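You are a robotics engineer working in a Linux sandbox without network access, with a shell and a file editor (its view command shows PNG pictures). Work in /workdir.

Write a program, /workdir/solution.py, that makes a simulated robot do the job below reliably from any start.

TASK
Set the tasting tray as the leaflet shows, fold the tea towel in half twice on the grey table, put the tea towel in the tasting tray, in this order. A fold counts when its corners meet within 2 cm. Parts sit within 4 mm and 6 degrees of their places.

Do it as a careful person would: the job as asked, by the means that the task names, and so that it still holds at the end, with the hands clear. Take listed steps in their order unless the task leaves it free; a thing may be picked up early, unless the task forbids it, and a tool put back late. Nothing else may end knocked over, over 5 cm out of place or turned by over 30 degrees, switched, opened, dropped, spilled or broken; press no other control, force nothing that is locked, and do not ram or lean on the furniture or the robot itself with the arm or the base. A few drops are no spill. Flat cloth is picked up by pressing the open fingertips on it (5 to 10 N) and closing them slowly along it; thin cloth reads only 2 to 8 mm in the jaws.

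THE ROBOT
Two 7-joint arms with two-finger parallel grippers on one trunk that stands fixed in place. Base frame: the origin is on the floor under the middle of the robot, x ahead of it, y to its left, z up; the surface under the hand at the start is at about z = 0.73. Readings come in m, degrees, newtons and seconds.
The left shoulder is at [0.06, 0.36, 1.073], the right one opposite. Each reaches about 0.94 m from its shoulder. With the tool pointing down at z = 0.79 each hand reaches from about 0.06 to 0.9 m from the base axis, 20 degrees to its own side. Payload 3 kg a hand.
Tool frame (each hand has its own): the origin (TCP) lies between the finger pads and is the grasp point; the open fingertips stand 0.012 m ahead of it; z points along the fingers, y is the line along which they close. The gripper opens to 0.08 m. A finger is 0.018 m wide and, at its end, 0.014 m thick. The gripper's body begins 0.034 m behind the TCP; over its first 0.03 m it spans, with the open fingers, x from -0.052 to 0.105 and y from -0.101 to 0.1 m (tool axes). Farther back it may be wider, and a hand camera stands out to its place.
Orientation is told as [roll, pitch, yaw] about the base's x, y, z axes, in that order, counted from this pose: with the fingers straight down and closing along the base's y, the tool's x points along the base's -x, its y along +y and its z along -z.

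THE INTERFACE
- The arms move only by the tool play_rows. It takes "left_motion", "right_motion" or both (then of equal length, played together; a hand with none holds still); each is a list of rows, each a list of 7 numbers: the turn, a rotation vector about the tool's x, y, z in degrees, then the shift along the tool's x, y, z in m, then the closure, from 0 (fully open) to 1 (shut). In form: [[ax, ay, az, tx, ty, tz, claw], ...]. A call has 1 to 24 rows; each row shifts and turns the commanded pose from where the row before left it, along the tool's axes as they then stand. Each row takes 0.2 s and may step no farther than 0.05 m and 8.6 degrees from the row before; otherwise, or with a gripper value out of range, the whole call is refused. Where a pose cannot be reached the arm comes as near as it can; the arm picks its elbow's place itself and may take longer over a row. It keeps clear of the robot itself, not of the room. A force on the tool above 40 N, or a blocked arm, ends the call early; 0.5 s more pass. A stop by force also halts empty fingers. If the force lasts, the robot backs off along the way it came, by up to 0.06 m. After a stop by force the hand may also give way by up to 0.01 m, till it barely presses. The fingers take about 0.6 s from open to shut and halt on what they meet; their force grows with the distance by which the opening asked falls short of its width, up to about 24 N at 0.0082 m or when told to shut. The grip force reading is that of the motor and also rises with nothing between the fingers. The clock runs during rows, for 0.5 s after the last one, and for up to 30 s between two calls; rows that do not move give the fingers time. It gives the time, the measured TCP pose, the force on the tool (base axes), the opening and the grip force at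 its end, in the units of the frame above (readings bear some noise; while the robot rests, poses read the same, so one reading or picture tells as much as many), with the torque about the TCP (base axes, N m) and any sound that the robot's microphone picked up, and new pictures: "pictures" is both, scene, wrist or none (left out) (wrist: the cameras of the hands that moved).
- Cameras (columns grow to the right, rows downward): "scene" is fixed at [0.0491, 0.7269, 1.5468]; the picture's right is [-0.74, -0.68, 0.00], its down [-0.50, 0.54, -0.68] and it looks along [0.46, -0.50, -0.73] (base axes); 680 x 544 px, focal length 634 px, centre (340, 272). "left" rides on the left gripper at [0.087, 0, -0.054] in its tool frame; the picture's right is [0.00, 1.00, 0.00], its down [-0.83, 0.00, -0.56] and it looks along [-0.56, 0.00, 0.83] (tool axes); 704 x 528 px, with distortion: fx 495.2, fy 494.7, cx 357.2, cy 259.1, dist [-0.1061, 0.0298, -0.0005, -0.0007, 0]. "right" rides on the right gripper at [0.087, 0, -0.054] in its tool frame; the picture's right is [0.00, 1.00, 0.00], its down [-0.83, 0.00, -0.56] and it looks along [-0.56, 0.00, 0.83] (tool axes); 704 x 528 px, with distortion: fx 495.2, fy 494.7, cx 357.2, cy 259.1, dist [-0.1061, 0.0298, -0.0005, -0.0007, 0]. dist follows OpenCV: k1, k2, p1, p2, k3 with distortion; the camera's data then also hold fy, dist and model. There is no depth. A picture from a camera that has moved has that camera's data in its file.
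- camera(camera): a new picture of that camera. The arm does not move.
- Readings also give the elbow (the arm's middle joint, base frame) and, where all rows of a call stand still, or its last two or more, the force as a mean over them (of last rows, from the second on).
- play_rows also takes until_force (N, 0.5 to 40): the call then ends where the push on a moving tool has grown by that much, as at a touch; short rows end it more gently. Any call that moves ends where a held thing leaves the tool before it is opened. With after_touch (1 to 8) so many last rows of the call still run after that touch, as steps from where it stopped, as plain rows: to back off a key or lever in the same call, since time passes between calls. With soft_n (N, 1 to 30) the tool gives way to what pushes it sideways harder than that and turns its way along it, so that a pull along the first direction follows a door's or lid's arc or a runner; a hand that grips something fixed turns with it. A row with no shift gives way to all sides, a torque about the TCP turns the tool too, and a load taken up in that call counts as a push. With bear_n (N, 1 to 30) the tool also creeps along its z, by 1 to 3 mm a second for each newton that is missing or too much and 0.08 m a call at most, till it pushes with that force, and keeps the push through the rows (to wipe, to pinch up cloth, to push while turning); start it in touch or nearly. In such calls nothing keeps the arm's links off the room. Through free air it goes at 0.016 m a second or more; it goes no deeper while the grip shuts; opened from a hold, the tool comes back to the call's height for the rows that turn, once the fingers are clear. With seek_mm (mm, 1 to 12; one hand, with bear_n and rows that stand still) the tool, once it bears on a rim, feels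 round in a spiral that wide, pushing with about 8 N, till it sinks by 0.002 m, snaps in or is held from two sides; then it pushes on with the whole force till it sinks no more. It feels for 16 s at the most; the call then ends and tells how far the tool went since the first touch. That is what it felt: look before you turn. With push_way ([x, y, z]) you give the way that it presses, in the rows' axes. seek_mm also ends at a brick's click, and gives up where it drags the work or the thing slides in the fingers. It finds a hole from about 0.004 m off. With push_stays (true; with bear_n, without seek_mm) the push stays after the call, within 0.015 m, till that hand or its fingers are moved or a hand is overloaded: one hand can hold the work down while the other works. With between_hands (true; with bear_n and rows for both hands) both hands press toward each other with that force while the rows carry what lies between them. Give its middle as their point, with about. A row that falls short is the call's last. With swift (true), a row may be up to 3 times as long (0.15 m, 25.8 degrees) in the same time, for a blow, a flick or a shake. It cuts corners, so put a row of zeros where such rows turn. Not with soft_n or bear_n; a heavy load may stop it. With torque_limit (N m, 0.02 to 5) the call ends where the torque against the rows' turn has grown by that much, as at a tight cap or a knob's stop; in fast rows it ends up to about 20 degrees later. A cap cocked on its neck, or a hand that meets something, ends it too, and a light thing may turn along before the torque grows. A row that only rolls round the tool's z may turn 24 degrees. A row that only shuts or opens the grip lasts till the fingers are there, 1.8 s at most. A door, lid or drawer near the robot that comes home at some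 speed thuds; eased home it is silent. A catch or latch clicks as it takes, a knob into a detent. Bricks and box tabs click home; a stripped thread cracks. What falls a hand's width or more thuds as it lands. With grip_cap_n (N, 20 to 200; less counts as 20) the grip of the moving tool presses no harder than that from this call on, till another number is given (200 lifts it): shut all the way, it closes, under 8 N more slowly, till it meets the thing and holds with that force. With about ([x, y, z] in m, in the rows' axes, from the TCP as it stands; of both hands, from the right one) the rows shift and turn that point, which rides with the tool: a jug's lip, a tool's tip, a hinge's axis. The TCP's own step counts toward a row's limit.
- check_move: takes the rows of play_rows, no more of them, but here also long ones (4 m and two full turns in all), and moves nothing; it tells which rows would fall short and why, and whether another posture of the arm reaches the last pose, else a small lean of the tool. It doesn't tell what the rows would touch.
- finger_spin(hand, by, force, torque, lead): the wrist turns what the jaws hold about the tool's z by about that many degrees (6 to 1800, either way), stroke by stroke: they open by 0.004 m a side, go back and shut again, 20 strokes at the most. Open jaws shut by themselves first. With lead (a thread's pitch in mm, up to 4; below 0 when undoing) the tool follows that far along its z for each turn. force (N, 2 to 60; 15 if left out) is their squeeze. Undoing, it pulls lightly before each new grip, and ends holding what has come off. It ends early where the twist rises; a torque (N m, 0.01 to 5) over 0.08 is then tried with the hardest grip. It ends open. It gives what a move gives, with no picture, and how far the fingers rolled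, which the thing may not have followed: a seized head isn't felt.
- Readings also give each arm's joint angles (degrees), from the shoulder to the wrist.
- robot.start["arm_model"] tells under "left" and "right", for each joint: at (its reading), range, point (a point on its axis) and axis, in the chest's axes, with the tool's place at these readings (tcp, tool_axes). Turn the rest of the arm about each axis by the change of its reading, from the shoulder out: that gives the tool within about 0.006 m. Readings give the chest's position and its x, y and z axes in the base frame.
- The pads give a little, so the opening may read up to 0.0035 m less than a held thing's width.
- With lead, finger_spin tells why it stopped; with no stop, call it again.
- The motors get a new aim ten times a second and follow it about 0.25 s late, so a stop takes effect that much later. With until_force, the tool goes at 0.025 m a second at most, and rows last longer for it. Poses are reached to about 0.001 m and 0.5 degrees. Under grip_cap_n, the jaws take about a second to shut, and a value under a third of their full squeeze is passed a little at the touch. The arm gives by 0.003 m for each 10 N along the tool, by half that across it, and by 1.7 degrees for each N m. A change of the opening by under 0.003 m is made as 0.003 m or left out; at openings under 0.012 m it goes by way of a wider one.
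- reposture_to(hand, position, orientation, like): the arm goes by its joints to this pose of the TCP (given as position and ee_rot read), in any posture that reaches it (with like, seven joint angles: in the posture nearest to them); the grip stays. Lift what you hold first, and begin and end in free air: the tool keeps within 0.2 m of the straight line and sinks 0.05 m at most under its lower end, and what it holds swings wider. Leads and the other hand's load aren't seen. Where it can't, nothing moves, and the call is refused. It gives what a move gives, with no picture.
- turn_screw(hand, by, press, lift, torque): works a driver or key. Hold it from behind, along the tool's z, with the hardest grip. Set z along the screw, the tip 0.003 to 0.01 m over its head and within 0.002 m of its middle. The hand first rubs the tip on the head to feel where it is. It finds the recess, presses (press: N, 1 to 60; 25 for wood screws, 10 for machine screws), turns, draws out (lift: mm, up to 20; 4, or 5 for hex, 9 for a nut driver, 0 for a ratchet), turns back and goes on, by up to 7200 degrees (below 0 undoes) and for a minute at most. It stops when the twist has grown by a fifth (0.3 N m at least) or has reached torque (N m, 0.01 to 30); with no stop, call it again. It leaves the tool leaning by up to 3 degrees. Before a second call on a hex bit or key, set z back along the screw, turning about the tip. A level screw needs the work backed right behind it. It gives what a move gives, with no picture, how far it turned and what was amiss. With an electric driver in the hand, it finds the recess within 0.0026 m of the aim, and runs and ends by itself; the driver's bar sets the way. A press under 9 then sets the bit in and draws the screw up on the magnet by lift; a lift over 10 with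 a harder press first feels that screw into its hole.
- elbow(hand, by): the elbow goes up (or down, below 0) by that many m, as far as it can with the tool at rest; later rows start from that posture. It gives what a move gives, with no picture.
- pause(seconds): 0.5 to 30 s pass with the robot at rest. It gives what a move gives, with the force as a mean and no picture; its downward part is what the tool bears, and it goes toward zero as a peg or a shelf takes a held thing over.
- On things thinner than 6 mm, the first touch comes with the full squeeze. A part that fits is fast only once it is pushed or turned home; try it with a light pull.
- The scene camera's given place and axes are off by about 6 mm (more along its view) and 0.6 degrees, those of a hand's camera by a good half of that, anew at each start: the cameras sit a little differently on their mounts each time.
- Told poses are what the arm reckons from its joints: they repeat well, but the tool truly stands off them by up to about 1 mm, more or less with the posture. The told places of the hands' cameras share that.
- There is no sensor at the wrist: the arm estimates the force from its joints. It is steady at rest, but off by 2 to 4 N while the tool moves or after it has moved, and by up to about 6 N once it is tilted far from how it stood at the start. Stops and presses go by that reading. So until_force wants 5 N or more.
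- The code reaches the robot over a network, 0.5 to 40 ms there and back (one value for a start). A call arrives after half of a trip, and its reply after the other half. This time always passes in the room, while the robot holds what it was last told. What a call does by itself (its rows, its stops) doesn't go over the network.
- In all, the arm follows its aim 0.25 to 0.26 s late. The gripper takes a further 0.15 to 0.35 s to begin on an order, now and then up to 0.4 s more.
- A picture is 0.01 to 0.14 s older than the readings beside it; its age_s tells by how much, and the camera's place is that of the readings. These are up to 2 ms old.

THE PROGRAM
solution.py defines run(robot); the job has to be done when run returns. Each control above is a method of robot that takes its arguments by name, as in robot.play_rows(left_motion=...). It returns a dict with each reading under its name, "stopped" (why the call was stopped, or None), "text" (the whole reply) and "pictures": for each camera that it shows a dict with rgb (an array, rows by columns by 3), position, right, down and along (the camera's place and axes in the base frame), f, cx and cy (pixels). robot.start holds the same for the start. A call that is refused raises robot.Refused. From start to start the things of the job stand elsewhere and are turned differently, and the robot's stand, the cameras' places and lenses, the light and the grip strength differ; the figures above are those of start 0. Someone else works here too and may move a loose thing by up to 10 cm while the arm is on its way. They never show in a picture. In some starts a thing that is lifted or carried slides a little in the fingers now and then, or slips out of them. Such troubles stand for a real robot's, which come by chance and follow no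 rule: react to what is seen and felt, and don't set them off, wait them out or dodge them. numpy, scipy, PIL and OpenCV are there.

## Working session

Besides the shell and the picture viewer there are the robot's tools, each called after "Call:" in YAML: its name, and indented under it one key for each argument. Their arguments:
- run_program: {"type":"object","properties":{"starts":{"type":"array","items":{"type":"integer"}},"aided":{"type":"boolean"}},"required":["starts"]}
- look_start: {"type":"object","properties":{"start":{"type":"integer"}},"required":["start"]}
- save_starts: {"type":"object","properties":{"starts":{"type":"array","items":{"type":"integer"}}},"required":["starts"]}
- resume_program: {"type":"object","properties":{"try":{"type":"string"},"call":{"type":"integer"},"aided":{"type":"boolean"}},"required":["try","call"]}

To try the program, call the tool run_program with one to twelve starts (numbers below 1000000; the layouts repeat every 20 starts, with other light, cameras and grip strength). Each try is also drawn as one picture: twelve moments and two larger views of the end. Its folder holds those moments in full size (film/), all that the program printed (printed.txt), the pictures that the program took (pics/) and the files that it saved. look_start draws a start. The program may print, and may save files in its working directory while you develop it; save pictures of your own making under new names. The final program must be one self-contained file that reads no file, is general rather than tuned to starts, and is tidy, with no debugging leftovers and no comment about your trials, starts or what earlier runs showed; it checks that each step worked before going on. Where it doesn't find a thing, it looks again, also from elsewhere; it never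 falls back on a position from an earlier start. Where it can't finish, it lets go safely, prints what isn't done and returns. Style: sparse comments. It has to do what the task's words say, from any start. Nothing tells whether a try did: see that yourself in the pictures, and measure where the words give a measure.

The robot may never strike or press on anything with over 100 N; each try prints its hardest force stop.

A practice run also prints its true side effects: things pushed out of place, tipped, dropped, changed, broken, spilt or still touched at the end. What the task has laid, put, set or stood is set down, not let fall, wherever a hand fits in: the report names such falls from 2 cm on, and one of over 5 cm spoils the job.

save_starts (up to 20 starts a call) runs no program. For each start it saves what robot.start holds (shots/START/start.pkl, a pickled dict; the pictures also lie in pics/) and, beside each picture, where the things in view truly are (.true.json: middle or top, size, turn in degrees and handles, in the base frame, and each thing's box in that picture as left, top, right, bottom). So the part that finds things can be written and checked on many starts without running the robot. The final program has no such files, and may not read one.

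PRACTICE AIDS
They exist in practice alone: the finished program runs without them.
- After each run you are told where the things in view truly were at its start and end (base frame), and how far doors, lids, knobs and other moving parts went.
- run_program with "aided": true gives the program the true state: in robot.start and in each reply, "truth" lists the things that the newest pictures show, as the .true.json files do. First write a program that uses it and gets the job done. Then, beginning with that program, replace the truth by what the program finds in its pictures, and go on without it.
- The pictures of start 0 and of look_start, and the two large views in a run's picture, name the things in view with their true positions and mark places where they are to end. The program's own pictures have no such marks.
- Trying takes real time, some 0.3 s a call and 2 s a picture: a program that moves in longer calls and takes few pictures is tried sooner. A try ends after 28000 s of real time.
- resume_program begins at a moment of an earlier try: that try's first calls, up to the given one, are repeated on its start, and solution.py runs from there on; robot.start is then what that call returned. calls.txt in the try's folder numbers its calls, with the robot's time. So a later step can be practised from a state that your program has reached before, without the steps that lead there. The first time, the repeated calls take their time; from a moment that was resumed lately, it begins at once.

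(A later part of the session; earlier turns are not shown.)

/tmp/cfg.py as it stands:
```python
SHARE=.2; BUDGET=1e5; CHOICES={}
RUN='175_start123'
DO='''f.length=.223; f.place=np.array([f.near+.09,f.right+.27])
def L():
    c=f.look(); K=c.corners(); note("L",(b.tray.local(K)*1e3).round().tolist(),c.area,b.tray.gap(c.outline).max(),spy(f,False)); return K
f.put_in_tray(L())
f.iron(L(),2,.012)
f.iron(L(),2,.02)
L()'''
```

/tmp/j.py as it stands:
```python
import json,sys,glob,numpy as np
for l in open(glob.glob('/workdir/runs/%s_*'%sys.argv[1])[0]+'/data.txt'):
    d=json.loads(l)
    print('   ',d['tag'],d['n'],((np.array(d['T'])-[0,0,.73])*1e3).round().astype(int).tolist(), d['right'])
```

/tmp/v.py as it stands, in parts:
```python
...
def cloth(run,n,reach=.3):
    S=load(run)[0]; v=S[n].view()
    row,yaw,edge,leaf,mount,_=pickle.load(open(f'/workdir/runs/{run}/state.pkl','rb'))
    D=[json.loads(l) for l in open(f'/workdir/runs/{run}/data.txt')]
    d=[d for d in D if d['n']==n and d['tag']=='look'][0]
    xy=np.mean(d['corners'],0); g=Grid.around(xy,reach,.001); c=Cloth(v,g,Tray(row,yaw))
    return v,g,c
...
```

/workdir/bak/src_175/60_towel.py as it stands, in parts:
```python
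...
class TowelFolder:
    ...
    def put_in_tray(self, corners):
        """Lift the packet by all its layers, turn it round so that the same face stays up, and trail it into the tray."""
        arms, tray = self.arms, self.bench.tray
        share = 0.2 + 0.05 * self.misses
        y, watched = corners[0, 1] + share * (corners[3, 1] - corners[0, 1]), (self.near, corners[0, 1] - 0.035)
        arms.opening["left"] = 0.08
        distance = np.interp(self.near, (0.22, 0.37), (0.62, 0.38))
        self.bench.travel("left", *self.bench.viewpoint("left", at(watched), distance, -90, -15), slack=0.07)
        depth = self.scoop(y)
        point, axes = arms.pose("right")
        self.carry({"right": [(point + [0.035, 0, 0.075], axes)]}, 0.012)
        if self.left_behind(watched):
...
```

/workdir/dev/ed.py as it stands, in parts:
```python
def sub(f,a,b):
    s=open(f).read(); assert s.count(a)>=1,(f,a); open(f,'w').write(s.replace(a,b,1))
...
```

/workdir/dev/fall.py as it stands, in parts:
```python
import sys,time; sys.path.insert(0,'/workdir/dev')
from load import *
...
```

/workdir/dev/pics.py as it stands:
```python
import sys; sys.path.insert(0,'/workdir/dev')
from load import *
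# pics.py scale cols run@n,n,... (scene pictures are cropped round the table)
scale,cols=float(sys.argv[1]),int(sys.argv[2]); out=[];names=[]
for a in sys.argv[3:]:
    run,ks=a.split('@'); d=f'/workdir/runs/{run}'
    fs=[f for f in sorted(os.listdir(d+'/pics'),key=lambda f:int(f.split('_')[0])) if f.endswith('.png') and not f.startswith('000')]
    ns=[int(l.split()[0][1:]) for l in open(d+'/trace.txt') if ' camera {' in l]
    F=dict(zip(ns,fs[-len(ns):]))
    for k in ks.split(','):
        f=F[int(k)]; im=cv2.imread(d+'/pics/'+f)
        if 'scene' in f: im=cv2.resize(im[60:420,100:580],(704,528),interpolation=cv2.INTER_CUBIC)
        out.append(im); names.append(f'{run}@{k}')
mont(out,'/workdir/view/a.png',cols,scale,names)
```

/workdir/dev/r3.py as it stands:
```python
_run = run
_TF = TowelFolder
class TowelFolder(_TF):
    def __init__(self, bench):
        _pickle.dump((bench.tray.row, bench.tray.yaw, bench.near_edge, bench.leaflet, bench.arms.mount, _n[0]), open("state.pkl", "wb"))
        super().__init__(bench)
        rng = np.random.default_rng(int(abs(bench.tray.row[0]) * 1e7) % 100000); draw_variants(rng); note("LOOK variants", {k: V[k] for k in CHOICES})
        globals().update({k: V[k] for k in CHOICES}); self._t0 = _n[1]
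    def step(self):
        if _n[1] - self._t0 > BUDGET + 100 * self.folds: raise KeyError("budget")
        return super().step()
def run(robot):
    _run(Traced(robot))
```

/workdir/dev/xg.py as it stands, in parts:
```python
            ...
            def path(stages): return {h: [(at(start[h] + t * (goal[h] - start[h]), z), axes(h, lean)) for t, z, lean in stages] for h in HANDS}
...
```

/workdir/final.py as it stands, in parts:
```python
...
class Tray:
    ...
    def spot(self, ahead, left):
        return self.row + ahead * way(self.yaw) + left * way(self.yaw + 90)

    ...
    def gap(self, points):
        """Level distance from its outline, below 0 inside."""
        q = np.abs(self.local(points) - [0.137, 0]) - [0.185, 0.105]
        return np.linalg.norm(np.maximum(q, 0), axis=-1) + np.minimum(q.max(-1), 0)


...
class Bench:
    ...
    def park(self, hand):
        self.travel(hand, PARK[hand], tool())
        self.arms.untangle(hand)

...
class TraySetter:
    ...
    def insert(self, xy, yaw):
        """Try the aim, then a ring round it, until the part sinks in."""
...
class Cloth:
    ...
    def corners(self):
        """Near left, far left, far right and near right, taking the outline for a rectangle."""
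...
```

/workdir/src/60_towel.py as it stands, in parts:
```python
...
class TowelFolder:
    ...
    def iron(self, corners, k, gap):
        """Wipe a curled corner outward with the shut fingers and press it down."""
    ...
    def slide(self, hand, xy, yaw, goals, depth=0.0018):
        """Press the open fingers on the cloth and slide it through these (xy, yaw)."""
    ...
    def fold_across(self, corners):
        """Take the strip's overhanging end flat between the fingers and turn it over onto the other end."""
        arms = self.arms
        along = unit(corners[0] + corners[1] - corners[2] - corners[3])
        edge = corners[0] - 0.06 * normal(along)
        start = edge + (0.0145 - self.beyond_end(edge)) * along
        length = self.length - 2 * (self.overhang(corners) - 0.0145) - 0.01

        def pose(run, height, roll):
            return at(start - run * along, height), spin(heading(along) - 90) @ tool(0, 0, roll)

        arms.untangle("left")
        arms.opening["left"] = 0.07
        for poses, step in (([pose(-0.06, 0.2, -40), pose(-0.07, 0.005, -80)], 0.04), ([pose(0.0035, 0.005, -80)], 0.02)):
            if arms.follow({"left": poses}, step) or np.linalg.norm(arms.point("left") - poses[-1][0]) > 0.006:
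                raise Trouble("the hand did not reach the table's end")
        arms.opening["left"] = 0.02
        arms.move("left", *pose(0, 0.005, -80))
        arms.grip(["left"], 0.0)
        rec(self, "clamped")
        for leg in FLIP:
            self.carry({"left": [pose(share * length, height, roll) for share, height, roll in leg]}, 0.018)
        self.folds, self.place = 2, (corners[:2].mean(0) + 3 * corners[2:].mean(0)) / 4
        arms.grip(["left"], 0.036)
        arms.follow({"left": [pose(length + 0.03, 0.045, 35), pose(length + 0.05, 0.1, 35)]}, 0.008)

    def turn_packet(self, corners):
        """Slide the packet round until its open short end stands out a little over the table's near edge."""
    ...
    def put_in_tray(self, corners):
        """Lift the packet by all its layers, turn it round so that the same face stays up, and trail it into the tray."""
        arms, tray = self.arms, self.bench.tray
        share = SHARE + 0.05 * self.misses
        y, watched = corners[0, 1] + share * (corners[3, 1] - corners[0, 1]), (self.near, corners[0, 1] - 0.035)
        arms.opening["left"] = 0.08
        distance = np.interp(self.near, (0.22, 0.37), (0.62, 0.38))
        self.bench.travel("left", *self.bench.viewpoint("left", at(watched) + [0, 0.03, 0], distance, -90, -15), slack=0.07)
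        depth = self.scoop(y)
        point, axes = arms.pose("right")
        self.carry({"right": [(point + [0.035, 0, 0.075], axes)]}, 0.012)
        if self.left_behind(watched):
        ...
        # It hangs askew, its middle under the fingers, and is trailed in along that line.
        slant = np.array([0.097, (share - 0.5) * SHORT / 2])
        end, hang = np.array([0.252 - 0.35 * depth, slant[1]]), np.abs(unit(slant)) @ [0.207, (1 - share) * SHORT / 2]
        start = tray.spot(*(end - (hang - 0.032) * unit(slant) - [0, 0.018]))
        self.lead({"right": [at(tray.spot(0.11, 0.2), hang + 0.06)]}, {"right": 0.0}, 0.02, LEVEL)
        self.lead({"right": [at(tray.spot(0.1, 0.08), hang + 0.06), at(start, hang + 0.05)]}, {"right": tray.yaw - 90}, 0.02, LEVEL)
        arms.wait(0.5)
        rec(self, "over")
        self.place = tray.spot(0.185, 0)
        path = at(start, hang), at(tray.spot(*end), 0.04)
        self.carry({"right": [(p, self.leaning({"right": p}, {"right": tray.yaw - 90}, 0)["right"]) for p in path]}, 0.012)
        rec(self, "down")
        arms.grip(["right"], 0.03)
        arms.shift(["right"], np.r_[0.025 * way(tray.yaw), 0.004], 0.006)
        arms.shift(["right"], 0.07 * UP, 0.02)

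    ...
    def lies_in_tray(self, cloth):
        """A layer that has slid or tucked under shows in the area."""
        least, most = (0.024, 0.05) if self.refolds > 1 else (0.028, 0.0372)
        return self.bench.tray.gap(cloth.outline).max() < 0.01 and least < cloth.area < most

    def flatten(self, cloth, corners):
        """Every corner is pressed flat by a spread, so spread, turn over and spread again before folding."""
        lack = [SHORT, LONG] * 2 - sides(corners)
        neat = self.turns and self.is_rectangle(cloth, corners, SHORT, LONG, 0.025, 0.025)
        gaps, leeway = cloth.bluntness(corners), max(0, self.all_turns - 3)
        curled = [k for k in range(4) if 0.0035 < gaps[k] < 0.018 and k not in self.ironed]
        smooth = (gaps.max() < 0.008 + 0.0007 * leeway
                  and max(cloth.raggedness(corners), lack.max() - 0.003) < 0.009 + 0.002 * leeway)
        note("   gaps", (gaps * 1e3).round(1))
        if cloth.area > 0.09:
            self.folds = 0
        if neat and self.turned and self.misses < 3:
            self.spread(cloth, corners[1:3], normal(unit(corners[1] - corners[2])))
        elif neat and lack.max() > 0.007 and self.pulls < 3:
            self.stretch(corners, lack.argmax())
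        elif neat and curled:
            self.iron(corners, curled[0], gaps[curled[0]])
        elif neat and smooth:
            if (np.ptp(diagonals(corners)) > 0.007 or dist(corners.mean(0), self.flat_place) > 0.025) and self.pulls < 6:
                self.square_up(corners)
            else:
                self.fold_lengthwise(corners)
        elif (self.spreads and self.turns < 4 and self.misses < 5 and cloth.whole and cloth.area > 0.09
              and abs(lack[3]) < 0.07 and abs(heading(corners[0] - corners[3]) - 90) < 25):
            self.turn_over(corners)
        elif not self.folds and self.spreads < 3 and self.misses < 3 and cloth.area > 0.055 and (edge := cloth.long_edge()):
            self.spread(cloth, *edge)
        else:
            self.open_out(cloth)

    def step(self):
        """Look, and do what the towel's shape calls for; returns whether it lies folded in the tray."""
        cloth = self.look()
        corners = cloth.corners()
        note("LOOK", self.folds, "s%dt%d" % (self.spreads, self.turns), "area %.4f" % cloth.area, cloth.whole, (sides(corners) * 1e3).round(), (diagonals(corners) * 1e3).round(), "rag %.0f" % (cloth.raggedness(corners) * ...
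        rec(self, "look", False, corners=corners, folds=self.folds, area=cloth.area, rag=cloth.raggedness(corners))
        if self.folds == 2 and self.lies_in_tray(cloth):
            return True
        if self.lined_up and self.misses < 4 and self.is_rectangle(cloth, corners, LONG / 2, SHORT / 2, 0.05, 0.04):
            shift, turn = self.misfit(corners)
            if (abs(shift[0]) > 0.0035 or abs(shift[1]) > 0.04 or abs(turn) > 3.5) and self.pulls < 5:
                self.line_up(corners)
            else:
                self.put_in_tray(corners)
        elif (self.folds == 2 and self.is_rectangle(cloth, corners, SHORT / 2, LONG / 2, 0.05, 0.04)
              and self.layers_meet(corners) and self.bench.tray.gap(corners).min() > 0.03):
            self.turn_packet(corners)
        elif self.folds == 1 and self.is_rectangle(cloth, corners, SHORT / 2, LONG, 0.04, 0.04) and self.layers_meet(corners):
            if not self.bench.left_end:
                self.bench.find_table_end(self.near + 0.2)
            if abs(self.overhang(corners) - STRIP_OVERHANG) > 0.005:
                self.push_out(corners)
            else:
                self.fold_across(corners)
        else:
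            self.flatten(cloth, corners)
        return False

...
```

Call:
resume_program:
  try: "175_start123"
  call: 432
  aided: true

```text
start 123: the program ran to its end; ended at 739 s after 58 calls; force stops 0; side effects: none; picture: runs/178_start123/film.png
truly, at the start (base frame, m): tasting cup middle [0.478, -0.13, 0.763], turned -100.0 degrees; infuser basket middle [0.586, -0.091, 0.757], turned 41.0 degrees; cup lid middle [0.709, 0.056, 0.743], turned 77.0 degrees; sand timer middle [0.71, -0.126, 0.772], turned -134.0 degrees; leaf caddy middle [0.485, -0.044, 0.753], turned -141.0 degrees; caddy lid middle [0.51, 0.059, 0.742], turned -75.0 degrees; tea towel middle [0.586, 0.28, 0.752], its own corners [[0.465, 0.27, 0.732], [0.576, 0.24, 0.731], [0.716, 0.367, 0.732], [0.685, 0.277, 0.766]], 19% lying open; grey table top [0.68, 0.015, 0.73], turned -90.0 degrees; tasting tray top [0.643, -0.315, 0.736], turned -90.0 degrees; tasting tray middle [0.595, -0.315, 0.744], turned -90.0 degrees; tasting tray leaflet middle [0.868, 0.017, 0.863], turned -90.0 degrees
truly, at the end (base frame, m): tasting cup middle [0.458, -0.249, 0.769], turned -121.0 degrees; infuser basket middle [0.458, -0.249, 0.787], turned 41.0 degrees; cup lid middle [0.459, -0.249, 0.821], turned 78.0 degrees; sand timer middle [0.458, -0.322, 0.778], turned -54.0 degrees; leaf caddy middle [0.457, -0.387, 0.759], turned 169.0 degrees; caddy lid middle [0.456, -0.387, 0.787], turned -8.0 degrees; tea towel middle [0.634, -0.31, 0.745], its own corners [[0.75, -0.371, 0.737], [0.735, -0.374, 0.741], [0.744, -0.357, 0.752], [0.734, -0.395, 0.74]], 26% lying open; grey table top [0.68, 0.015, 0.73], turned -90.0 degrees; tasting tray top [0.643,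 -0.315, 0.736], turned -90.0 degrees; tasting tray middle [0.595, -0.315, 0.744], turned -90.0 degrees; tasting tray leaflet middle [0.868, 0.017, 0.863], turned -90.0 degrees
```

```bash
cd /workdir && d=$(ls -d runs/178*); cat $d/log.txt | cut -c1-240; python3 /tmp/j.py 178; python3 dev/pics.py .6 4 178_start123@$(grep " L " $d/log.txt | awk '{print substr($3,2)}' | paste -sd,)
```

```text
   3  657 #4 L [[-109.0, 458.0], [98.0, 468.0], [101.0, 306.0], [-114.0, 301.0]] 0.034101 0.3631548671631661 T[[345,130,-23],[347,131,-3],[340,111,-3],[349,146,2]] o0.27 S36/36
  11  668 #9    scoop 42 41 [-2.  -1.2 -1.4] [-0.2 -0.5 -0.5] None
  15  670 #10    scoop 30 29 [-0.8 -0.2 -1.2] [0.7 0.2 0.4] None
  16  671 #11    scoop 22 22 [-0.9 -0.7 -1.4] [-0.3  0.7 -0.1] None
  18  672 #12    scoop 18 18 [-0.1 -0.2 -0.4] [-0.8 -0.4 -0.6] None
  28  677 #17   behind 0.0 0.0045 T[[407,131,83],[404,128,101],[400,111,112],[403,145,109]] o0.21 S36/34
  85  709 #34 L [[66.0, 86.0], [279.0, 46.0], [280.0, -73.0], [68.0, -71.0]] 0.032066 -0.016893406160627414 T[[743,-374,7],[733,-373,19],[741,-356,28],[735,-389,14]] o0.24 S36/34
  85  709 #34   iron 2 right 0.4 44 0
  91  716 #39    press [(26.3, -1)]
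  99  720 #42    press [(20.4, 8)]
 103  724 #46 L [[70.0, 90.0], [288.0, 45.0], [288.0, -77.0], [65.0, -72.0]] 0.034102 -0.01334113164321056 T[[749,-371,7],[735,-374,12],[745,-357,19],[734,-393,11]] o0.25 S38/38
 104  724 #46   iron 2 right 0.41 44 0
 110  731 #51    press [(26.6, 0)]
 120  735 #54    press [(19.7, 7)]
 125  739 #58 L [[70.0, 90.0], [283.0, 60.0], [291.0, -80.0], [66.0, -71.0]] 0.03479 -0.013852031336028955 T[[750,-371,7],[735,-374,11],[744,-357,22],[734,-395,10]] o0.26 S41/39
    behind 17 [[407, 131, 83], [404, 128, 101], [400, 111, 112], [403, 145, 109]] [0.4051, 0.1138, 0.8221, -15.1, -0.1, 89.8, 0.0045]
    over 23 [[519, -310, 278], [517, -301, 296], [518, -285, 308], [514, -319, 304]] [0.5172, -0.2916, 1.017, 0.0, -0.1, -90.4, 0.0043]
    down 26 [[703, -379, 31], [702, -370, 49], [702, -354, 61], [698, -388, 57]] [0.701, -0.3604, 0.7701, -0.1, 0.3, -90.3, 0.0043]
    ironed 43 [[749, -371, 7], [735, -372, 7], [746, -355, 12], [735, -393, 7]] [0.7327, -0.3858, 0.7504, 0.0, -0.2, 44.2, 0.0]
    ironed 55 [[750, -371, 7], [735, -373, 7], [746, -357, 15], [735, -395, 7]] [0.7409, -0.3893, 0.7497, 0.0, -0.1, 43.9, 0.0]
```

View /workdir/view/a.png

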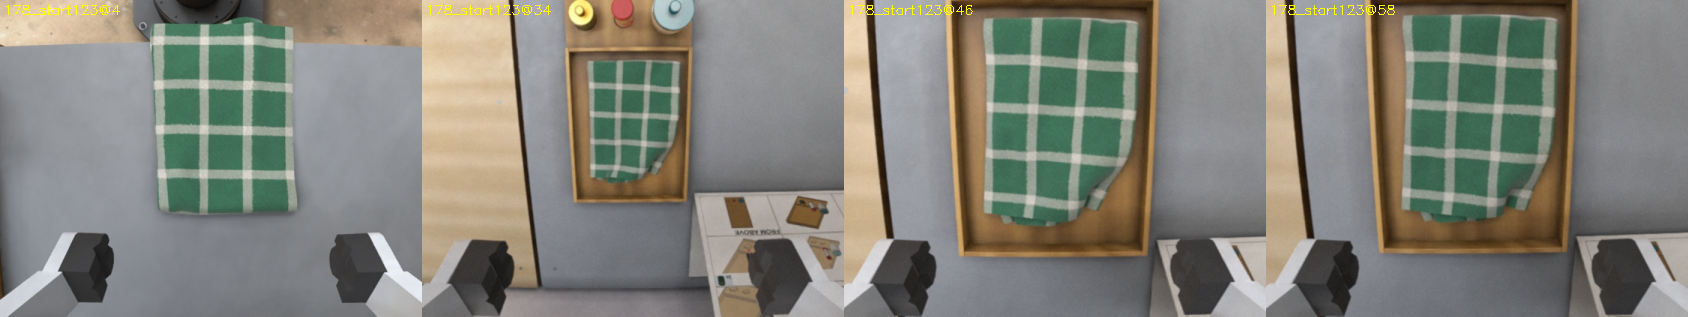

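```bash
cd /workdir && cat > /tmp/i.py <<'EOF'
import json,glob,sys,re,numpy as np
for d in sorted(glob.glob('/workdir/runs/%s_*'%sys.argv[1])):
    D=[json.loads(l) for l in open(d+'/data.txt')]
    G={int(l.split()[2][1:]):[float(x) for x in l.split('[')[1].split(']')[0].split()] for l in open(d+'/log.txt') if ' gaps ' in l}
    for i,e in enumerate(D):
        if e['tag']=='ironed':
            a=D[i-1]; b=next((x for x in D[i+1:] if x['tag']=='look'),None)
            if not b: continue
            k=e['k']; T=np.array(a['T']); j=np.linalg.norm(T[:,:2]-a['corners'][k],axis=1).argmin()
            f=lambda x:(round((x['T'][j][2]-.73)*1e3), round(np.linalg.norm(np.array(x['T'][j][:2])-e['T'][j][:2])*1e3))
            if f(a)[0]>5 or G[a['n']][k]>6: print(d[-3:],k,j,'before',f(a),G[a['n']][k],'after',f(b),G.get(b['n'],[0]*4)[k])
    h=[i for i,e in enumerate(D) if e['tag']=='held']
    if h:
        a=[x for x in D[:h[0]] if x['tag']=='look'][-1]; T=np.array(a['T']); js=[np.linalg.norm(T[:,:2]-c,axis=1).argmin() for c in a['corners']]
        print('    prefold',d[-3:],js,[(round((T[j][2]-.73)*1e3),round(np.linalg.norm(T[j,:2]-c)*1e3)) for j,c in zip(js,a['corners'])],G[a['n']])
EOF
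python3 /tmp/i.py 175 | sed 's/np.int64(\([0-9]\))/\1/g'
```

```text
    prefold 112 [3, 2, 1, 0] [(1, 0), (2, 3), (1, 1), (7, 4)] [2.9, 4.8, 2.6, 0.3]
113 1 1 before (14, 11) 6.5 after (13, 8) 3.1
    prefold 113 [0, 1, 2, 3] [(7, 7), (13, 10), (1, 1), (2, 5)] [2.3, 4.5, 2.2, 4.0]
114 1 1 before (10, 14) 7.0 after (9, 4) 0.4
    prefold 114 [0, 1, 2, 3] [(1, 5), (9, 10), (3, 4), (1, 1)] [1.8, 0.3, 1.4, 1.9]
115 1 3 before (2, 6) 10.6 after (3, 2) 7.2
    prefold 116 [2, 3, 0, 1] [(1, 1), (4, 3), (2, 2), (4, 4)] [2.5, 3.7, 4.7, 1.9]
117 2 0 before (1, 3) 6.9 after (3, 0) 4.7
117 3 1 before (11, 8) 7.5 after (8, 3) 3.7
    prefold 117 [2, 3, 0, 1] [(9, 4), (5, 1), (3, 4), (8, 3)] [1.8, 1.5, 4.7, 3.7]
118 0 1 before (1, 5) 6.9 after (1, 2) 3.5
    prefold 118 [1, 0, 3, 2] [(1, 3), (5, 1), (8, 3), (1, 3)] [3.5, 2.8, 2.8, 2.1]
119 0 2 before (13, 8) 4.0 after (11, 4) 2.8
119 1 3 before (14, 12) 7.3 after (11, 4) 3.6
119 3 1 before (12, 11) 8.2 after (10, 4) 4.8
    prefold 119 [2, 3, 0, 1] [(11, 4), (11, 7), (3, 2), (10, 5)] [3.8, 4.3, 3.7, 4.8]
120 2 3 before (1, 8) 13.1 after (1, 2) 16.1
120 2 3 before (6, 3) 5.8 after (6, 2) 4.6
120 1 1 before (15, 15) 8.4 after (14, 10) 7.3
    prefold 120 [0, 1, 2, 3] [(3, 3), (14, 14), (1, 3), (1, 4)] [2.5, 6.7, 4.9, 3.0]
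121 1 3 before (6, 3) 3.6 after (7, 2) 3.8
    prefold 121 [2, 3, 0, 1] [(8, 5), (7, 3), (1, 0), (2, 1)] [2.2, 3.0, 3.2, 3.1]
122 1 1 before (10, 4) 3.6 after (10, 4) 2.6
    prefold 122 [0, 1, 2, 3] [(1, 2), (11, 5), (5, 3), (17, 6)] [3.2, 1.6, 3.3, 2.5]
    prefold 123 [2, 3, 0, 1] [(4, 1), (6, 4), (4, 1), (1, 1)] [1.9, 2.6, 2.2, 2.9]
```

```bash
cd /workdir && cat > /tmp/p.py <<'EOF'
import sys; sys.path.insert(0,'/workdir/dev')
from ed import *
sub(W,"share = SHARE + 0.05","share = 0.2 + 0.05")
sub(W,"gaps.max() < 0.008 + 0.0007 * leeway","gaps.max() < 0.0065 + 0.0008 * leeway")
sub(W,"        self.folds, self.place = 2, (corners[:2].mean(0) + 3 * corners[2:].mean(0)) / 4\n","        self.folds, self.ironed, self.place = 2, set(), (corners[:2].mean(0) + 3 * corners[2:].mean(0)) / 4\n")
sub(W,"        self.place = tray.spot(0.185, 0)\n","        self.pulls, self.ironed, self.place = 0, set(), tray.spot(0.185, 0)\n")
sub(W,"self.bench.tray.gap(cloth.outline).max() < 0.01 and least","self.bench.tray.gap(cloth.outline).max() < 0.035 and least")
sub(W,'''    def flatten(self''','''    def tidy(self, cloth, corners):
        """Slide the packet off the tray's rim and smooth its corners; returns whether nothing was left to do."""
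        tray = self.bench.tray
        if tray.gap(cloth.outline).max() > 0.002 and self.pulls < 2:
            self.pulls += 1
            self.bench.park("left")
            self.slide("right", cloth.middle, tray.yaw, [(tray.spot(0.18, 0), tray.yaw)])
        elif not self.ironed:
            self.iron(corners, 2, 0.012)
        else:
            return True
        return False

    def flatten(self''')
sub(W,'''self.lies_in_tray(cloth):
            return True''','''self.lies_in_tray(cloth):
            return self.tidy(cloth, corners)''')
sub(W,'''            self.turn_packet(corners)
''','''            if not self.ironed:
                self.iron(corners, 3, 0.012)
            else:
                self.turn_packet(corners)
''')
EOF
python3 /tmp/p.py; sed -n '/    def step(self)/,/    def recover/p' src/60_towel.py; mkdir -p bak/src_179 && cp src/*.py bak/src_179/ && python3 dev/strip.py && python3 -m py_compile final.py && wc -l final.py && (python3 -m pyflakes final.py 2>&1 | head); echo 'BUDGET=1050; CHOICES={}' > /tmp/cfg.py; ./mk dev/dbg.py dev/r3.py /tmp/cfg.py
```

```text
    def step(self):
        """Look, and do what the towel's shape calls for; returns whether it lies folded in the tray."""
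        cloth = self.look()
        corners = cloth.corners()
        note("LOOK", self.folds, "s%dt%d" % (self.spreads, self.turns), "area %.4f" % cloth.area, cloth.whole, (sides(corners) * 1e3).round(), (diagonals(corners) * 1e3).round(), "rag %.0f" % (cloth.raggedness(corners) * 1e3), spy(self, False))
        rec(self, "look", False, corners=corners, folds=self.folds, area=cloth.area, rag=cloth.raggedness(corners))
        if self.folds == 2 and self.lies_in_tray(cloth):
            return self.tidy(cloth, corners)
        if self.lined_up and self.misses < 4 and self.is_rectangle(cloth, corners, LONG / 2, SHORT / 2, 0.05, 0.04):
            shift, turn = self.misfit(corners)
            if (abs(shift[0]) > 0.0035 or abs(shift[1]) > 0.04 or abs(turn) > 3.5) and self.pulls < 5:
                self.line_up(corners)
            else:
                self.put_in_tray(corners)
        elif (self.folds == 2 and self.is_rectangle(cloth, corners, SHORT / 2, LONG / 2, 0.05, 0.04)
              and self.layers_meet(corners) and self.bench.tray.gap(corners).min() > 0.03):
            if not self.ironed:
                self.iron(corners, 3, 0.012)
            else:
                self.turn_packet(corners)
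        elif self.folds == 1 and self.is_rectangle(cloth, corners, SHORT / 2, LONG, 0.04, 0.04) and self.layers_meet(corners):
            if not self.bench.left_end:
                self.bench.find_table_end(self.near + 0.2)
            if abs(self.overhang(corners) - STRIP_OVERHANG) > 0.005:
                self.push_out(corners)
            else:
                self.fold_across(corners)
        else:
            self.flatten(cloth, corners)
        return False

    def recover(self):
unread attrs set()
2302 lines; longest 160
2301 final.py
python3.13: No module named pyflakes
```

Call:
run_program:
  starts: [124,125,126,127,128,129,130,131,132,133,134,135]

```text
start 124: the program ran to its end; ended at 999 s after 619 calls; force stops 0; side effects: none; picture: runs/179_start124/film.png
truly, at the start (base frame, m): tasting cup middle [0.666, -0.098, 0.763], turned 64.0 degrees; infuser basket middle [0.427, 0.02, 0.757], turned 97.0 degrees; cup lid middle [0.582, 0.075, 0.743], turned -134.0 degrees; sand timer middle [0.49, -0.112, 0.772], turned -178.0 degrees; leaf caddy middle [0.394, -0.096, 0.753], turned 142.0 degrees; caddy lid middle [0.576, -0.08, 0.742], turned 173.0 degrees; tea towel middle [0.524, 0.223, 0.752], its own corners [[0.394, 0.225, 0.731], [0.495, 0.184, 0.731], [0.655, 0.294, 0.733], [0.565, 0.232, 0.769]], 20% lying open; grey table top [0.63, 0.015, 0.73], turned -90.0 degrees; tasting tray top [0.593, -0.315, 0.736], turned -90.0 degrees; tasting tray middle [0.545, -0.315, 0.744], turned -90.0 degrees; tasting tray leaflet middle [0.829, 0.027, 0.863], turned -89.0 degrees
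truly, at the end (base frame, m): tasting cup middle [0.409, -0.25, 0.771], turned 63.0 degrees; infuser basket middle [0.427, 0.02, 0.757], turned 97.0 degrees; cup lid middle [0.582, 0.075, 0.743], turned -134.0 degrees; sand timer middle [0.49, -0.112, 0.772], turned -178.0 degrees; leaf caddy middle [0.394, -0.096, 0.753], turned 142.0 degrees; caddy lid middle [0.576, -0.08, 0.742], turned 173.0 degrees; tea towel middle [0.524, 0.223, 0.752], its own corners [[0.394, 0.225, 0.731], [0.495, 0.184, 0.731], [0.655, 0.294, 0.733], [0.565, 0.232, 0.769]], 20% lying open; grey table top [0.63, 0.015, 0.73], turned -90.0 degrees; tasting tray top [0.593, -0.315, 0.736], turned -90.0 degrees; tasting tray middle [0.545, -0.315, 0.744], turned -90.0 degrees
Not done: the tray is not set; the towel is not folded and in the tray (the cup could not be set).

start 125: the program ran to its end; ended at 935 s after 560 calls; force stops 0; side effects: none; picture: runs/179_start125/film.png
truly, at the start (base frame, m): tasting cup middle [0.544, -0.117, 0.763], turned 162.0 degrees; infuser basket middle [0.645, 0.027, 0.757], turned 85.0 degrees; cup lid middle [0.736, -0.146, 0.743], turned 114.0 degrees; sand timer middle [0.498, 0.098, 0.772], turned -171.0 degrees; leaf caddy middle [0.758, -0.036, 0.753], turned 37.0 degrees; caddy lid middle [0.561, 0.041, 0.742], turned -172.0 degrees; tea towel middle [0.628, 0.234, 0.75], its own corners [[0.499, 0.234, 0.733], [0.585, 0.181, 0.731], [0.769, 0.285, 0.756], [0.747, 0.312, 0.731]], 22% lying open; grey table top [0.73, 0.015, 0.73], turned -90.0 degrees; tasting tray top [0.693, -0.315, 0.736], turned -90.0 degrees; tasting tray middle [0.645, -0.315, 0.744], turned -90.0 degrees; tasting tray leaflet middle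 [0.924, 0.03, 0.863], turned -90.0 degrees
truly, at the end (base frame, m): tasting cup middle [0.508, -0.248, 0.769], turned 163.0 degrees; infuser basket middle [0.509, -0.248, 0.787], turned 85.0 degrees; cup lid middle [0.509, -0.248, 0.821], turned 94.0 degrees; sand timer middle [0.508, -0.323, 0.778], turned 109.0 degrees; leaf caddy middle [0.507, -0.387, 0.759], turned -7.0 degrees; caddy lid middle [0.507, -0.386, 0.787], turned -103.0 degrees; tea towel middle [0.678, -0.316, 0.74], its own corners [[0.782, -0.395, 0.739], [0.78, -0.398, 0.737], [0.78, -0.391, 0.748], [0.778, -0.391, 0.747]], 26% lying open; grey table top [0.73, 0.015, 0.73], turned -90.0 degrees; tasting tray top [0.693, -0.315, 0.736], turned -90.0 degrees; tasting tray middle [0.645, -0.315, 0.744], turned -90.0 degrees

start 126: the program ran to its end; ended at 1087 s after 627 calls; force stops 4, the hardest at 40 N; side effects: none; picture: runs/179_start126/film.png
truly, at the start (base frame, m): tasting cup middle [0.534, -0.083, 0.763], turned -57.0 degrees; infuser basket middle [0.597, -0.246, 0.757], turned 113.0 degrees; cup lid middle [0.718, -0.239, 0.743], turned 135.0 degrees; sand timer middle [0.504, -0.003, 0.772], turned -170.0 degrees; leaf caddy middle [0.725, -0.109, 0.753], turned 32.0 degrees; caddy lid middle [0.515, -0.237, 0.742], turned -57.0 degrees; tea towel middle [0.635, 0.134, 0.75], its own corners [[0.513, 0.077, 0.733], [0.615, 0.087, 0.731], [0.696, 0.261, 0.731], [0.69, 0.109, 0.753]], 19% lying open; grey table top [0.73, -0.085, 0.73], turned -90.0 degrees; tasting tray top [0.693, -0.415, 0.736], turned -90.0 degrees; tasting tray middle [0.645, -0.415, 0.744], turned -90.0 degrees; tasting tray leaflet middle [0.912, -0.058, 0.863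], turned -92.0 degrees
truly, at the end (base frame, m): tasting cup middle [0.509, -0.35, 0.769], turned -37.0 degrees; infuser basket middle [0.508, -0.351, 0.787], turned 154.0 degrees; cup lid middle [0.507, -0.351, 0.821], turned 165.0 degrees; sand timer middle [0.507, -0.423, 0.778], turned 111.0 degrees; leaf caddy middle [0.507, -0.487, 0.759], turned -19.0 degrees; caddy lid middle [0.507, -0.487, 0.787], turned -31.0 degrees; tea towel middle [0.681, -0.409, 0.742], its own corners [[0.78, -0.488, 0.747], [0.773, -0.491, 0.751], [0.763, -0.486, 0.737], [0.786, -0.485, 0.744]], 25% lying open; grey table top [0.73, -0.085, 0.73], turned -90.0 degrees; tasting tray top [0.693, -0.415, 0.736], turned -90.0 degrees; tasting tray middle [0.645, -0.415, 0.744], turned -90.0 degrees

start 127: the program ran to its end; ended at 749 s after 468 calls; force stops 0; side effects: none; picture: runs/179_start127/film.png
truly, at the start (base frame, m): tasting cup middle [0.652, 0.071, 0.763], turned -155.0 degrees; infuser basket middle [0.528, -0.158, 0.757], turned -99.0 degrees; cup lid middle [0.454, -0.009, 0.743], turned 141.0 degrees; sand timer middle [0.658, -0.029, 0.772], turned -18.0 degrees; leaf caddy middle [0.556, -0.088, 0.753], turned 94.0 degrees; caddy lid middle [0.665, -0.146, 0.742], turned -150.0 degrees; tea towel middle [0.546, 0.192, 0.752], its own corners [[0.418, 0.19, 0.731], [0.496, 0.143, 0.731], [0.676, 0.262, 0.731], [0.61, 0.242, 0.731]], 18% lying open; grey table top [0.63, 0.015, 0.73], turned -90.0 degrees; tasting tray top [0.593, -0.315, 0.736], turned -90.0 degrees; tasting tray middle [0.545, -0.315, 0.744], turned -90.0 degrees; tasting tray leaflet middle [0.824, 0.077, 0.863], turned -90.0 degrees
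truly, at the end (base frame, m): tasting cup middle [0.407, -0.249, 0.769], turned -115.0 degrees; infuser basket middle [0.407, -0.249, 0.787], turned -38.0 degrees; cup lid middle [0.408, -0.249, 0.821], turned 144.0 degrees; sand timer middle [0.408, -0.323, 0.778], turned -98.0 degrees; leaf caddy middle [0.407, -0.387, 0.759], turned 44.0 degrees; caddy lid middle [0.407, -0.386, 0.787], turned -80.0 degrees; tea towel middle [0.58, -0.308, 0.744], its own corners [[0.679, -0.379, 0.737], [0.683, -0.379, 0.739], [0.686, -0.385, 0.74], [0.683, -0.383, 0.751]], 24% lying open; grey table top [0.63, 0.015, 0.73], turned -90.0 degrees; tasting tray top [0.593, -0.315, 0.736], turned -90.0 degrees; tasting tray middle [0.545, -0.315, 0.744], turned -90.0 degrees

start 128: the program ran to its end; ended at 951 s after 549 calls; force stops 0; side effects: none; picture: runs/179_start128/film.png
truly, at the start (base frame, m): tasting cup middle [0.475, -0.014, 0.763], turned -158.0 degrees; infuser basket middle [0.378, -0.1, 0.757], turned -120.0 degrees; cup lid middle [0.64, -0.126, 0.743], turned -157.0 degrees; sand timer middle [0.583, 0.016, 0.772], turned -177.0 degrees; leaf caddy middle [0.575, -0.042, 0.753], turned 117.0 degrees; caddy lid middle [0.666, 0.022, 0.742], turned -8.0 degrees; tea towel middle [0.55, 0.226, 0.751], its own corners [[0.424, 0.183, 0.732], [0.522, 0.165, 0.731], [0.648, 0.325, 0.731], [0.603, 0.317, 0.731]], 20% lying open; grey table top [0.68, 0.015, 0.73], turned -90.0 degrees; tasting tray top [0.643, -0.315, 0.736], turned -90.0 degrees; tasting tray middle [0.595, -0.315, 0.744], turned -90.0 degrees; tasting tray leaflet middle [0.874, 0.015, 0.863], turned -90.0 degrees
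truly, at the end (base frame, m): tasting cup middle [0.457, -0.248, 0.769], turned -157.0 degrees; infuser basket middle [0.457, -0.248, 0.787], turned -120.0 degrees; cup lid middle [0.457, -0.248, 0.821], turned -157.0 degrees; sand timer middle [0.457, -0.323, 0.778], turned -97.0 degrees; leaf caddy middle [0.458, -0.388, 0.759], turned 67.0 degrees; caddy lid middle [0.458, -0.388, 0.787], turned 63.0 degrees; tea towel middle [0.625, -0.311, 0.742], its own corners [[0.735, -0.382, 0.737], [0.735, -0.378, 0.739], [0.729, -0.38, 0.741], [0.725, -0.383, 0.751]], 25% lying open; grey table top [0.68, 0.015, 0.73], turned -90.0 degrees; tasting tray top [0.643, -0.315, 0.736], turned -90.0 degrees; tasting tray middle [0.595, -0.315, 0.744], turned -90.0 degrees

start 129: the program ran to its end; ended at 876 s after 533 calls; force stops 0; side effects: none; picture: runs/179_start129/film.png
truly, at the start (base frame, m): tasting cup middle [0.57, -0.104, 0.763], turned 75.0 degrees; infuser basket middle [0.368, -0.138, 0.757], turned -12.0 degrees; cup lid middle [0.446, 0.068, 0.743], turned 147.0 degrees; sand timer middle [0.343, -0.036, 0.772], turned -84.0 degrees; leaf caddy middle [0.499, -0.022, 0.753], turned -93.0 degrees; caddy lid middle [0.552, 0.068, 0.742], turned -178.0 degrees; tea towel middle [0.487, 0.257, 0.752], its own corners [[0.349, 0.224, 0.731], [0.447, 0.19, 0.731], [0.59, 0.345, 0.731], [0.565, 0.367, 0.731]], 20% lying open; grey table top [0.58, 0.015, 0.73], turned -90.0 degrees; tasting tray top [0.543, -0.315, 0.736], turned -90.0 degrees; tasting tray leaflet middle [0.774, 0.026, 0.863], turned -91.0 degrees; tasting tray middle [0.495, -0.315, 0.744], turned -90.0 degrees
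truly, at the end (base frame, m): tasting cup middle [0.359, -0.249, 0.769], turned 75.0 degrees; infuser basket middle [0.358, -0.248, 0.787], turned 38.0 degrees; cup lid middle [0.359, -0.247, 0.821], turned 157.0 degrees; sand timer middle [0.359, -0.323, 0.778], turned -134.0 degrees; leaf caddy middle [0.358, -0.387, 0.759], turned -143.0 degrees; caddy lid middle [0.357, -0.386, 0.787], turned 151.0 degrees; tea towel middle [0.54, -0.328, 0.741], its own corners [[0.648, -0.397, 0.737], [0.65, -0.394, 0.738], [0.649, -0.393, 0.739], [0.647, -0.393, 0.751]], 26% lying open; grey table top [0.58, 0.015, 0.73], turned -90.0 degrees; tasting tray top [0.543, -0.315, 0.736], turned -90.0 degrees; tasting tray middle [0.495, -0.315, 0.744], turned -90.0 degrees

start 130: the program ran to its end; ended at 798 s after 492 calls; force stops 1, the hardest at 40 N; side effects: none; picture: runs/179_start130/film.png
truly, at the start (base frame, m): tasting cup middle [0.517, -0.201, 0.763], turned 97.0 degrees; infuser basket middle [0.658, -0.103, 0.757], turned 104.0 degrees; cup lid middle [0.678, -0.198, 0.743], turned -150.0 degrees; sand timer middle [0.733, -0.061, 0.772], turned 48.0 degrees; leaf caddy middle [0.437, 0.041, 0.753], turned 37.0 degrees; caddy lid middle [0.521, -0.041, 0.742], turned -85.0 degrees; tea towel middle [0.586, 0.219, 0.749], its own corners [[0.465, 0.155, 0.731], [0.557, 0.153, 0.731], [0.699, 0.324, 0.731], [0.644, 0.186, 0.731]], 20% lying open; grey table top [0.68, -0.035, 0.73], turned -90.0 degrees; tasting tray top [0.643, -0.365, 0.736], turned -90.0 degrees; tasting tray middle [0.595, -0.365, 0.744], turned -90.0 degrees; tasting tray leaflet middle [0.874, -0.035, 0.863], turned -90.0 degrees
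truly, at the end (base frame, m): tasting cup middle [0.457, -0.3, 0.769], turned 136.0 degrees; infuser basket middle [0.457, -0.3, 0.787], turned 114.0 degrees; cup lid middle [0.457, -0.3, 0.821], turned -150.0 degrees; sand timer middle [0.456, -0.373, 0.778], turned -25.0 degrees; leaf caddy middle [0.457, -0.437, 0.759], turned -19.0 degrees; caddy lid middle [0.457, -0.437, 0.787], turned -13.0 degrees; tea towel middle [0.626, -0.359, 0.743], its own corners [[0.732, -0.435, 0.74], [0.73, -0.433, 0.743], [0.731, -0.431, 0.744], [0.726, -0.43, 0.755]], 24% lying open; grey table top [0.68, -0.035, 0.73], turned -90.0 degrees; tasting tray top [0.642, -0.365, 0.736], turned -90.0 degrees; tasting tray middle [0.594, -0.365, 0.744], turned -90.0 degrees

start 131: the program ran to its end; ended at 905 s after 550 calls; force stops 7, the hardest at 40 N; side effects: none; picture: runs/179_start131/film.png
truly, at the start (base frame, m): tasting cup middle [0.281, -0.102, 0.763], turned -152.0 degrees; infuser basket middle [0.488, -0.138, 0.757], turned 121.0 degrees; cup lid middle [0.531, 0.077, 0.743], turned -125.0 degrees; sand timer middle [0.563, -0.105, 0.772], turned -10.0 degrees; leaf caddy middle [0.389, -0.101, 0.753], turned -117.0 degrees; caddy lid middle [0.45, -0.015, 0.742], turned 41.0 degrees; tea towel middle [0.442, 0.195, 0.749], its own corners [[0.313, 0.163, 0.731], [0.407, 0.144, 0.731], [0.556, 0.293, 0.731], [0.484, 0.207, 0.755]], 19% lying open; grey table top [0.53, 0.015, 0.73], turned -90.0 degrees; tasting tray top [0.493, -0.315, 0.736], turned -90.0 degrees; tasting tray middle [0.445, -0.315, 0.744], turned -90.0 degrees; tasting tray leaflet middle [0.72, 0.02, 0.863], turned -91.0 degrees
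truly, at the end (base frame, m): tasting cup middle [0.308, -0.248, 0.769], turned -153.0 degrees; infuser basket middle [0.307, -0.248, 0.787], turned 141.0 degrees; cup lid middle [0.307, -0.248, 0.821], turned -125.0 degrees; sand timer middle [0.309, -0.322, 0.778], turned -60.0 degrees; leaf caddy middle [0.308, -0.386, 0.759], turned -158.0 degrees; caddy lid middle [0.307, -0.386, 0.787], turned 9.0 degrees; tea towel middle [0.472, -0.31, 0.741], its own corners [[0.571, -0.386, 0.742], [0.57, -0.391, 0.737], [0.582, -0.381, 0.743], [0.575, -0.385, 0.744]], 26% lying open; grey table top [0.53, 0.015, 0.73], turned -90.0 degrees; tasting tray top [0.493, -0.315, 0.736], turned -90.0 degrees; tasting tray middle [0.445, -0.315, 0.744], turned -90.0 degrees

start 132: the program ran to its end; ended at 963 s after 573 calls; force stops 4, the hardest at 40 N; side effects: none; picture: runs/179_start132/film.png
truly, at the start (base frame, m): tasting cup middle [0.56, -0.063, 0.763], turned 4.0 degrees; infuser basket middle [0.726, -0.108, 0.757], turned 77.0 degrees; cup lid middle [0.746, 0.052, 0.743], turned -139.0 degrees; sand timer middle [0.615, -0.176, 0.772], turned -178.0 degrees; leaf caddy middle [0.598, 0.076, 0.753], turned -98.0 degrees; caddy lid middle [0.661, -0.005, 0.742], turned -135.0 degrees; tea towel middle [0.651, 0.269, 0.752], its own corners [[0.529, 0.294, 0.732], [0.607, 0.228, 0.731], [0.789, 0.316, 0.731], [0.696, 0.26, 0.745]], 19% lying open; grey table top [0.73, 0.015, 0.73], turned -90.0 degrees; tasting tray top [0.693, -0.315, 0.736], turned -90.0 degrees; tasting tray middle [0.645, -0.315, 0.744], turned -90.0 degrees; tasting tray leaflet middle [0.914, 0.023, 0.863], turned -90.0 degrees
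truly, at the end (base frame, m): tasting cup middle [0.508, -0.248, 0.769], turned 14.0 degrees; infuser basket middle [0.508, -0.247, 0.787], turned 77.0 degrees; cup lid middle [0.509, -0.247, 0.821], turned -149.0 degrees; sand timer middle [0.508, -0.324, 0.778], turned 102.0 degrees; leaf caddy middle [0.507, -0.387, 0.759], turned -148.0 degrees; caddy lid middle [0.508, -0.387, 0.787], turned -65.0 degrees; tea towel middle [0.681, -0.316, 0.74], its own corners [[0.783, -0.397, 0.74], [0.782, -0.398, 0.739], [0.78, -0.393, 0.746], [0.781, -0.391, 0.745]], 26% lying open; grey table top [0.73, 0.015, 0.73], turned -90.0 degrees; tasting tray top [0.693, -0.315, 0.736], turned -90.0 degrees; tasting tray middle [0.645, -0.315, 0.744], turned -90.0 degrees

start 133: the program ran to its end; ended at 1073 s after 647 calls; force stops 2, the hardest at 40 N; side effects: none; picture: runs/179_start133/film.png
truly, at the start (base frame, m): tasting cup middle [0.458, -0.245, 0.763], turned -105.0 degrees; infuser basket middle [0.634, -0.314, 0.757], turned -176.0 degrees; cup lid middle [0.48, -0.127, 0.743], turned 46.0 degrees; sand timer middle [0.566, -0.193, 0.772], turned -79.0 degrees; leaf caddy middle [0.663, -0.226, 0.753], turned -167.0 degrees; caddy lid middle [0.694, -0.091, 0.742], turned 133.0 degrees; tea towel middle [0.547, 0.088, 0.75], its own corners [[0.422, 0.097, 0.731], [0.505, 0.045, 0.731], [0.7, 0.125, 0.731], [0.571, 0.022, 0.735]], 19% lying open; grey table top [0.68, -0.135, 0.73], turned -90.0 degrees; tasting tray top [0.643, -0.465, 0.736], turned -90.0 degrees; tasting tray middle [0.595, -0.465, 0.744], turned -90.0 degrees; tasting tray leaflet middle [0.874, -0.135, 0.863], turned -90.0 degrees
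truly, at the end (base frame, m): tasting cup middle [0.459, -0.399, 0.769], turned -105.0 degrees; infuser basket middle [0.459, -0.4, 0.787], turned -175.0 degrees; cup lid middle [0.459, -0.399, 0.821], turned 46.0 degrees; sand timer middle [0.458, -0.474, 0.778], turned -159.0 degrees; leaf caddy middle [0.459, -0.536, 0.759], turned 143.0 degrees; caddy lid middle [0.459, -0.536, 0.787], turned -156.0 degrees; tea towel middle [0.629, -0.463, 0.742], its own corners [[0.733, -0.54, 0.74], [0.732, -0.541, 0.737], [0.729, -0.536, 0.751], [0.729, -0.534, 0.748]], 24% lying open; grey table top [0.68, -0.135, 0.73], turned -90.0 degrees; tasting tray top [0.643, -0.465, 0.736], turned -90.0 degrees; tasting tray middle [0.595, -0.465, 0.744], turned -90.0 degrees

start 134: the program ran to its end; ended at 1637 s after 932 calls; force stops 1, the hardest at 40 N; side effects: none; picture: runs/179_start134/film.png
truly, at the start (base frame, m): tasting cup middle [0.709, -0.282, 0.763], turned 54.0 degrees; infuser basket middle [0.587, -0.263, 0.757], turned -38.0 degrees; cup lid middle [0.404, -0.162, 0.743], turned 170.0 degrees; sand timer middle [0.666, -0.077, 0.772], turned 179.0 degrees; leaf caddy middle [0.633, -0.156, 0.753], turned -10.0 degrees; caddy lid middle [0.547, -0.182, 0.742], turned 72.0 degrees; tea towel middle [0.591, 0.152, 0.748], its own corners [[0.467, 0.139, 0.732], [0.549, 0.105, 0.731], [0.717, 0.232, 0.731], [0.628, 0.174, 0.763]], 20% lying open; grey table top [0.68, -0.135, 0.73], turned -90.0 degrees; tasting tray top [0.643, -0.465, 0.736], turned -90.0 degrees; tasting tray middle [0.595, -0.465, 0.744], turned -90.0 degrees
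truly, at the end (base frame, m): tasting cup middle [0.457, -0.398, 0.769], turned 46.0 degrees; infuser basket middle [0.456, -0.398, 0.787], turned -38.0 degrees; cup lid middle [0.457, -0.398, 0.821], turned 170.0 degrees; sand timer middle [0.457, -0.471, 0.778], turned -101.0 degrees; leaf caddy middle [0.458, -0.537, 0.759], turned -58.0 degrees; caddy lid middle [0.458, -0.537, 0.787], turned 134.0 degrees; tea towel middle [0.631, -0.461, 0.745], its own corners [[0.729, -0.538, 0.747], [0.723, -0.532, 0.758], [0.734, -0.513, 0.737], [0.724, -0.541, 0.745]], 24% lying open; grey table top [0.68, -0.135, 0.73], turned -90.0 degrees; tasting tray top [0.643, -0.464, 0.736], turned -90.0 degrees; tasting tray middle [0.595, -0.464, 0.744], turned -90.0 degrees
truly, parts that move: door lever turns from 0 (shut) to 40 (open) degrees: -0 at the start, -0 to -0 on the way, -0 at the end

start 135: the program ran to its end; ended at 861 s after 512 calls; force stops 1, the hardest at 40 N; side effects: none; picture: runs/179_start135/film.png
truly, at the start (base frame, m): tasting cup middle [0.544, -0.229, 0.763], turned 165.0 degrees; infuser basket middle [0.71, -0.243, 0.757], turned 91.0 degrees; cup lid middle [0.582, -0.136, 0.743], turned 103.0 degrees; sand timer middle [0.509, -0.152, 0.772], turned -153.0 degrees; leaf caddy middle [0.642, -0.265, 0.753], turned -81.0 degrees; caddy lid middle [0.679, -0.055, 0.742], turned 0.0 degrees; tea towel middle [0.654, 0.114, 0.751], its own corners [[0.528, 0.103, 0.731], [0.632, 0.069, 0.731], [0.788, 0.165, 0.767], [0.716, 0.074, 0.758]], 19% lying open; grey table top [0.73, -0.085, 0.73], turned -90.0 degrees; tasting tray top [0.693, -0.415, 0.736], turned -90.0 degrees; tasting tray middle [0.645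, -0.415, 0.744], turned -90.0 degrees
truly, at the end (base frame, m): tasting cup middle [0.508, -0.348, 0.769], turned -176.0 degrees; infuser basket middle [0.508, -0.348, 0.787], turned 52.0 degrees; cup lid middle [0.508, -0.348, 0.821], turned 134.0 degrees; sand timer middle [0.509, -0.422, 0.778], turned 127.0 degrees; leaf caddy middle [0.508, -0.488, 0.759], turned -61.0 degrees; caddy lid middle [0.507, -0.488, 0.787], turned 71.0 degrees; tea towel middle [0.675, -0.415, 0.742], its own corners [[0.785, -0.487, 0.741], [0.783, -0.482, 0.741], [0.778, -0.486, 0.742], [0.775, -0.486, 0.751]], 26% lying open; grey table top [0.73, -0.085, 0.73], turned -90.0 degrees; tasting tray top [0.693, -0.415, 0.736], turned -90.0 degrees; tasting tray middle [0.645, -0.415, 0.744], turned -90.0 degrees
```

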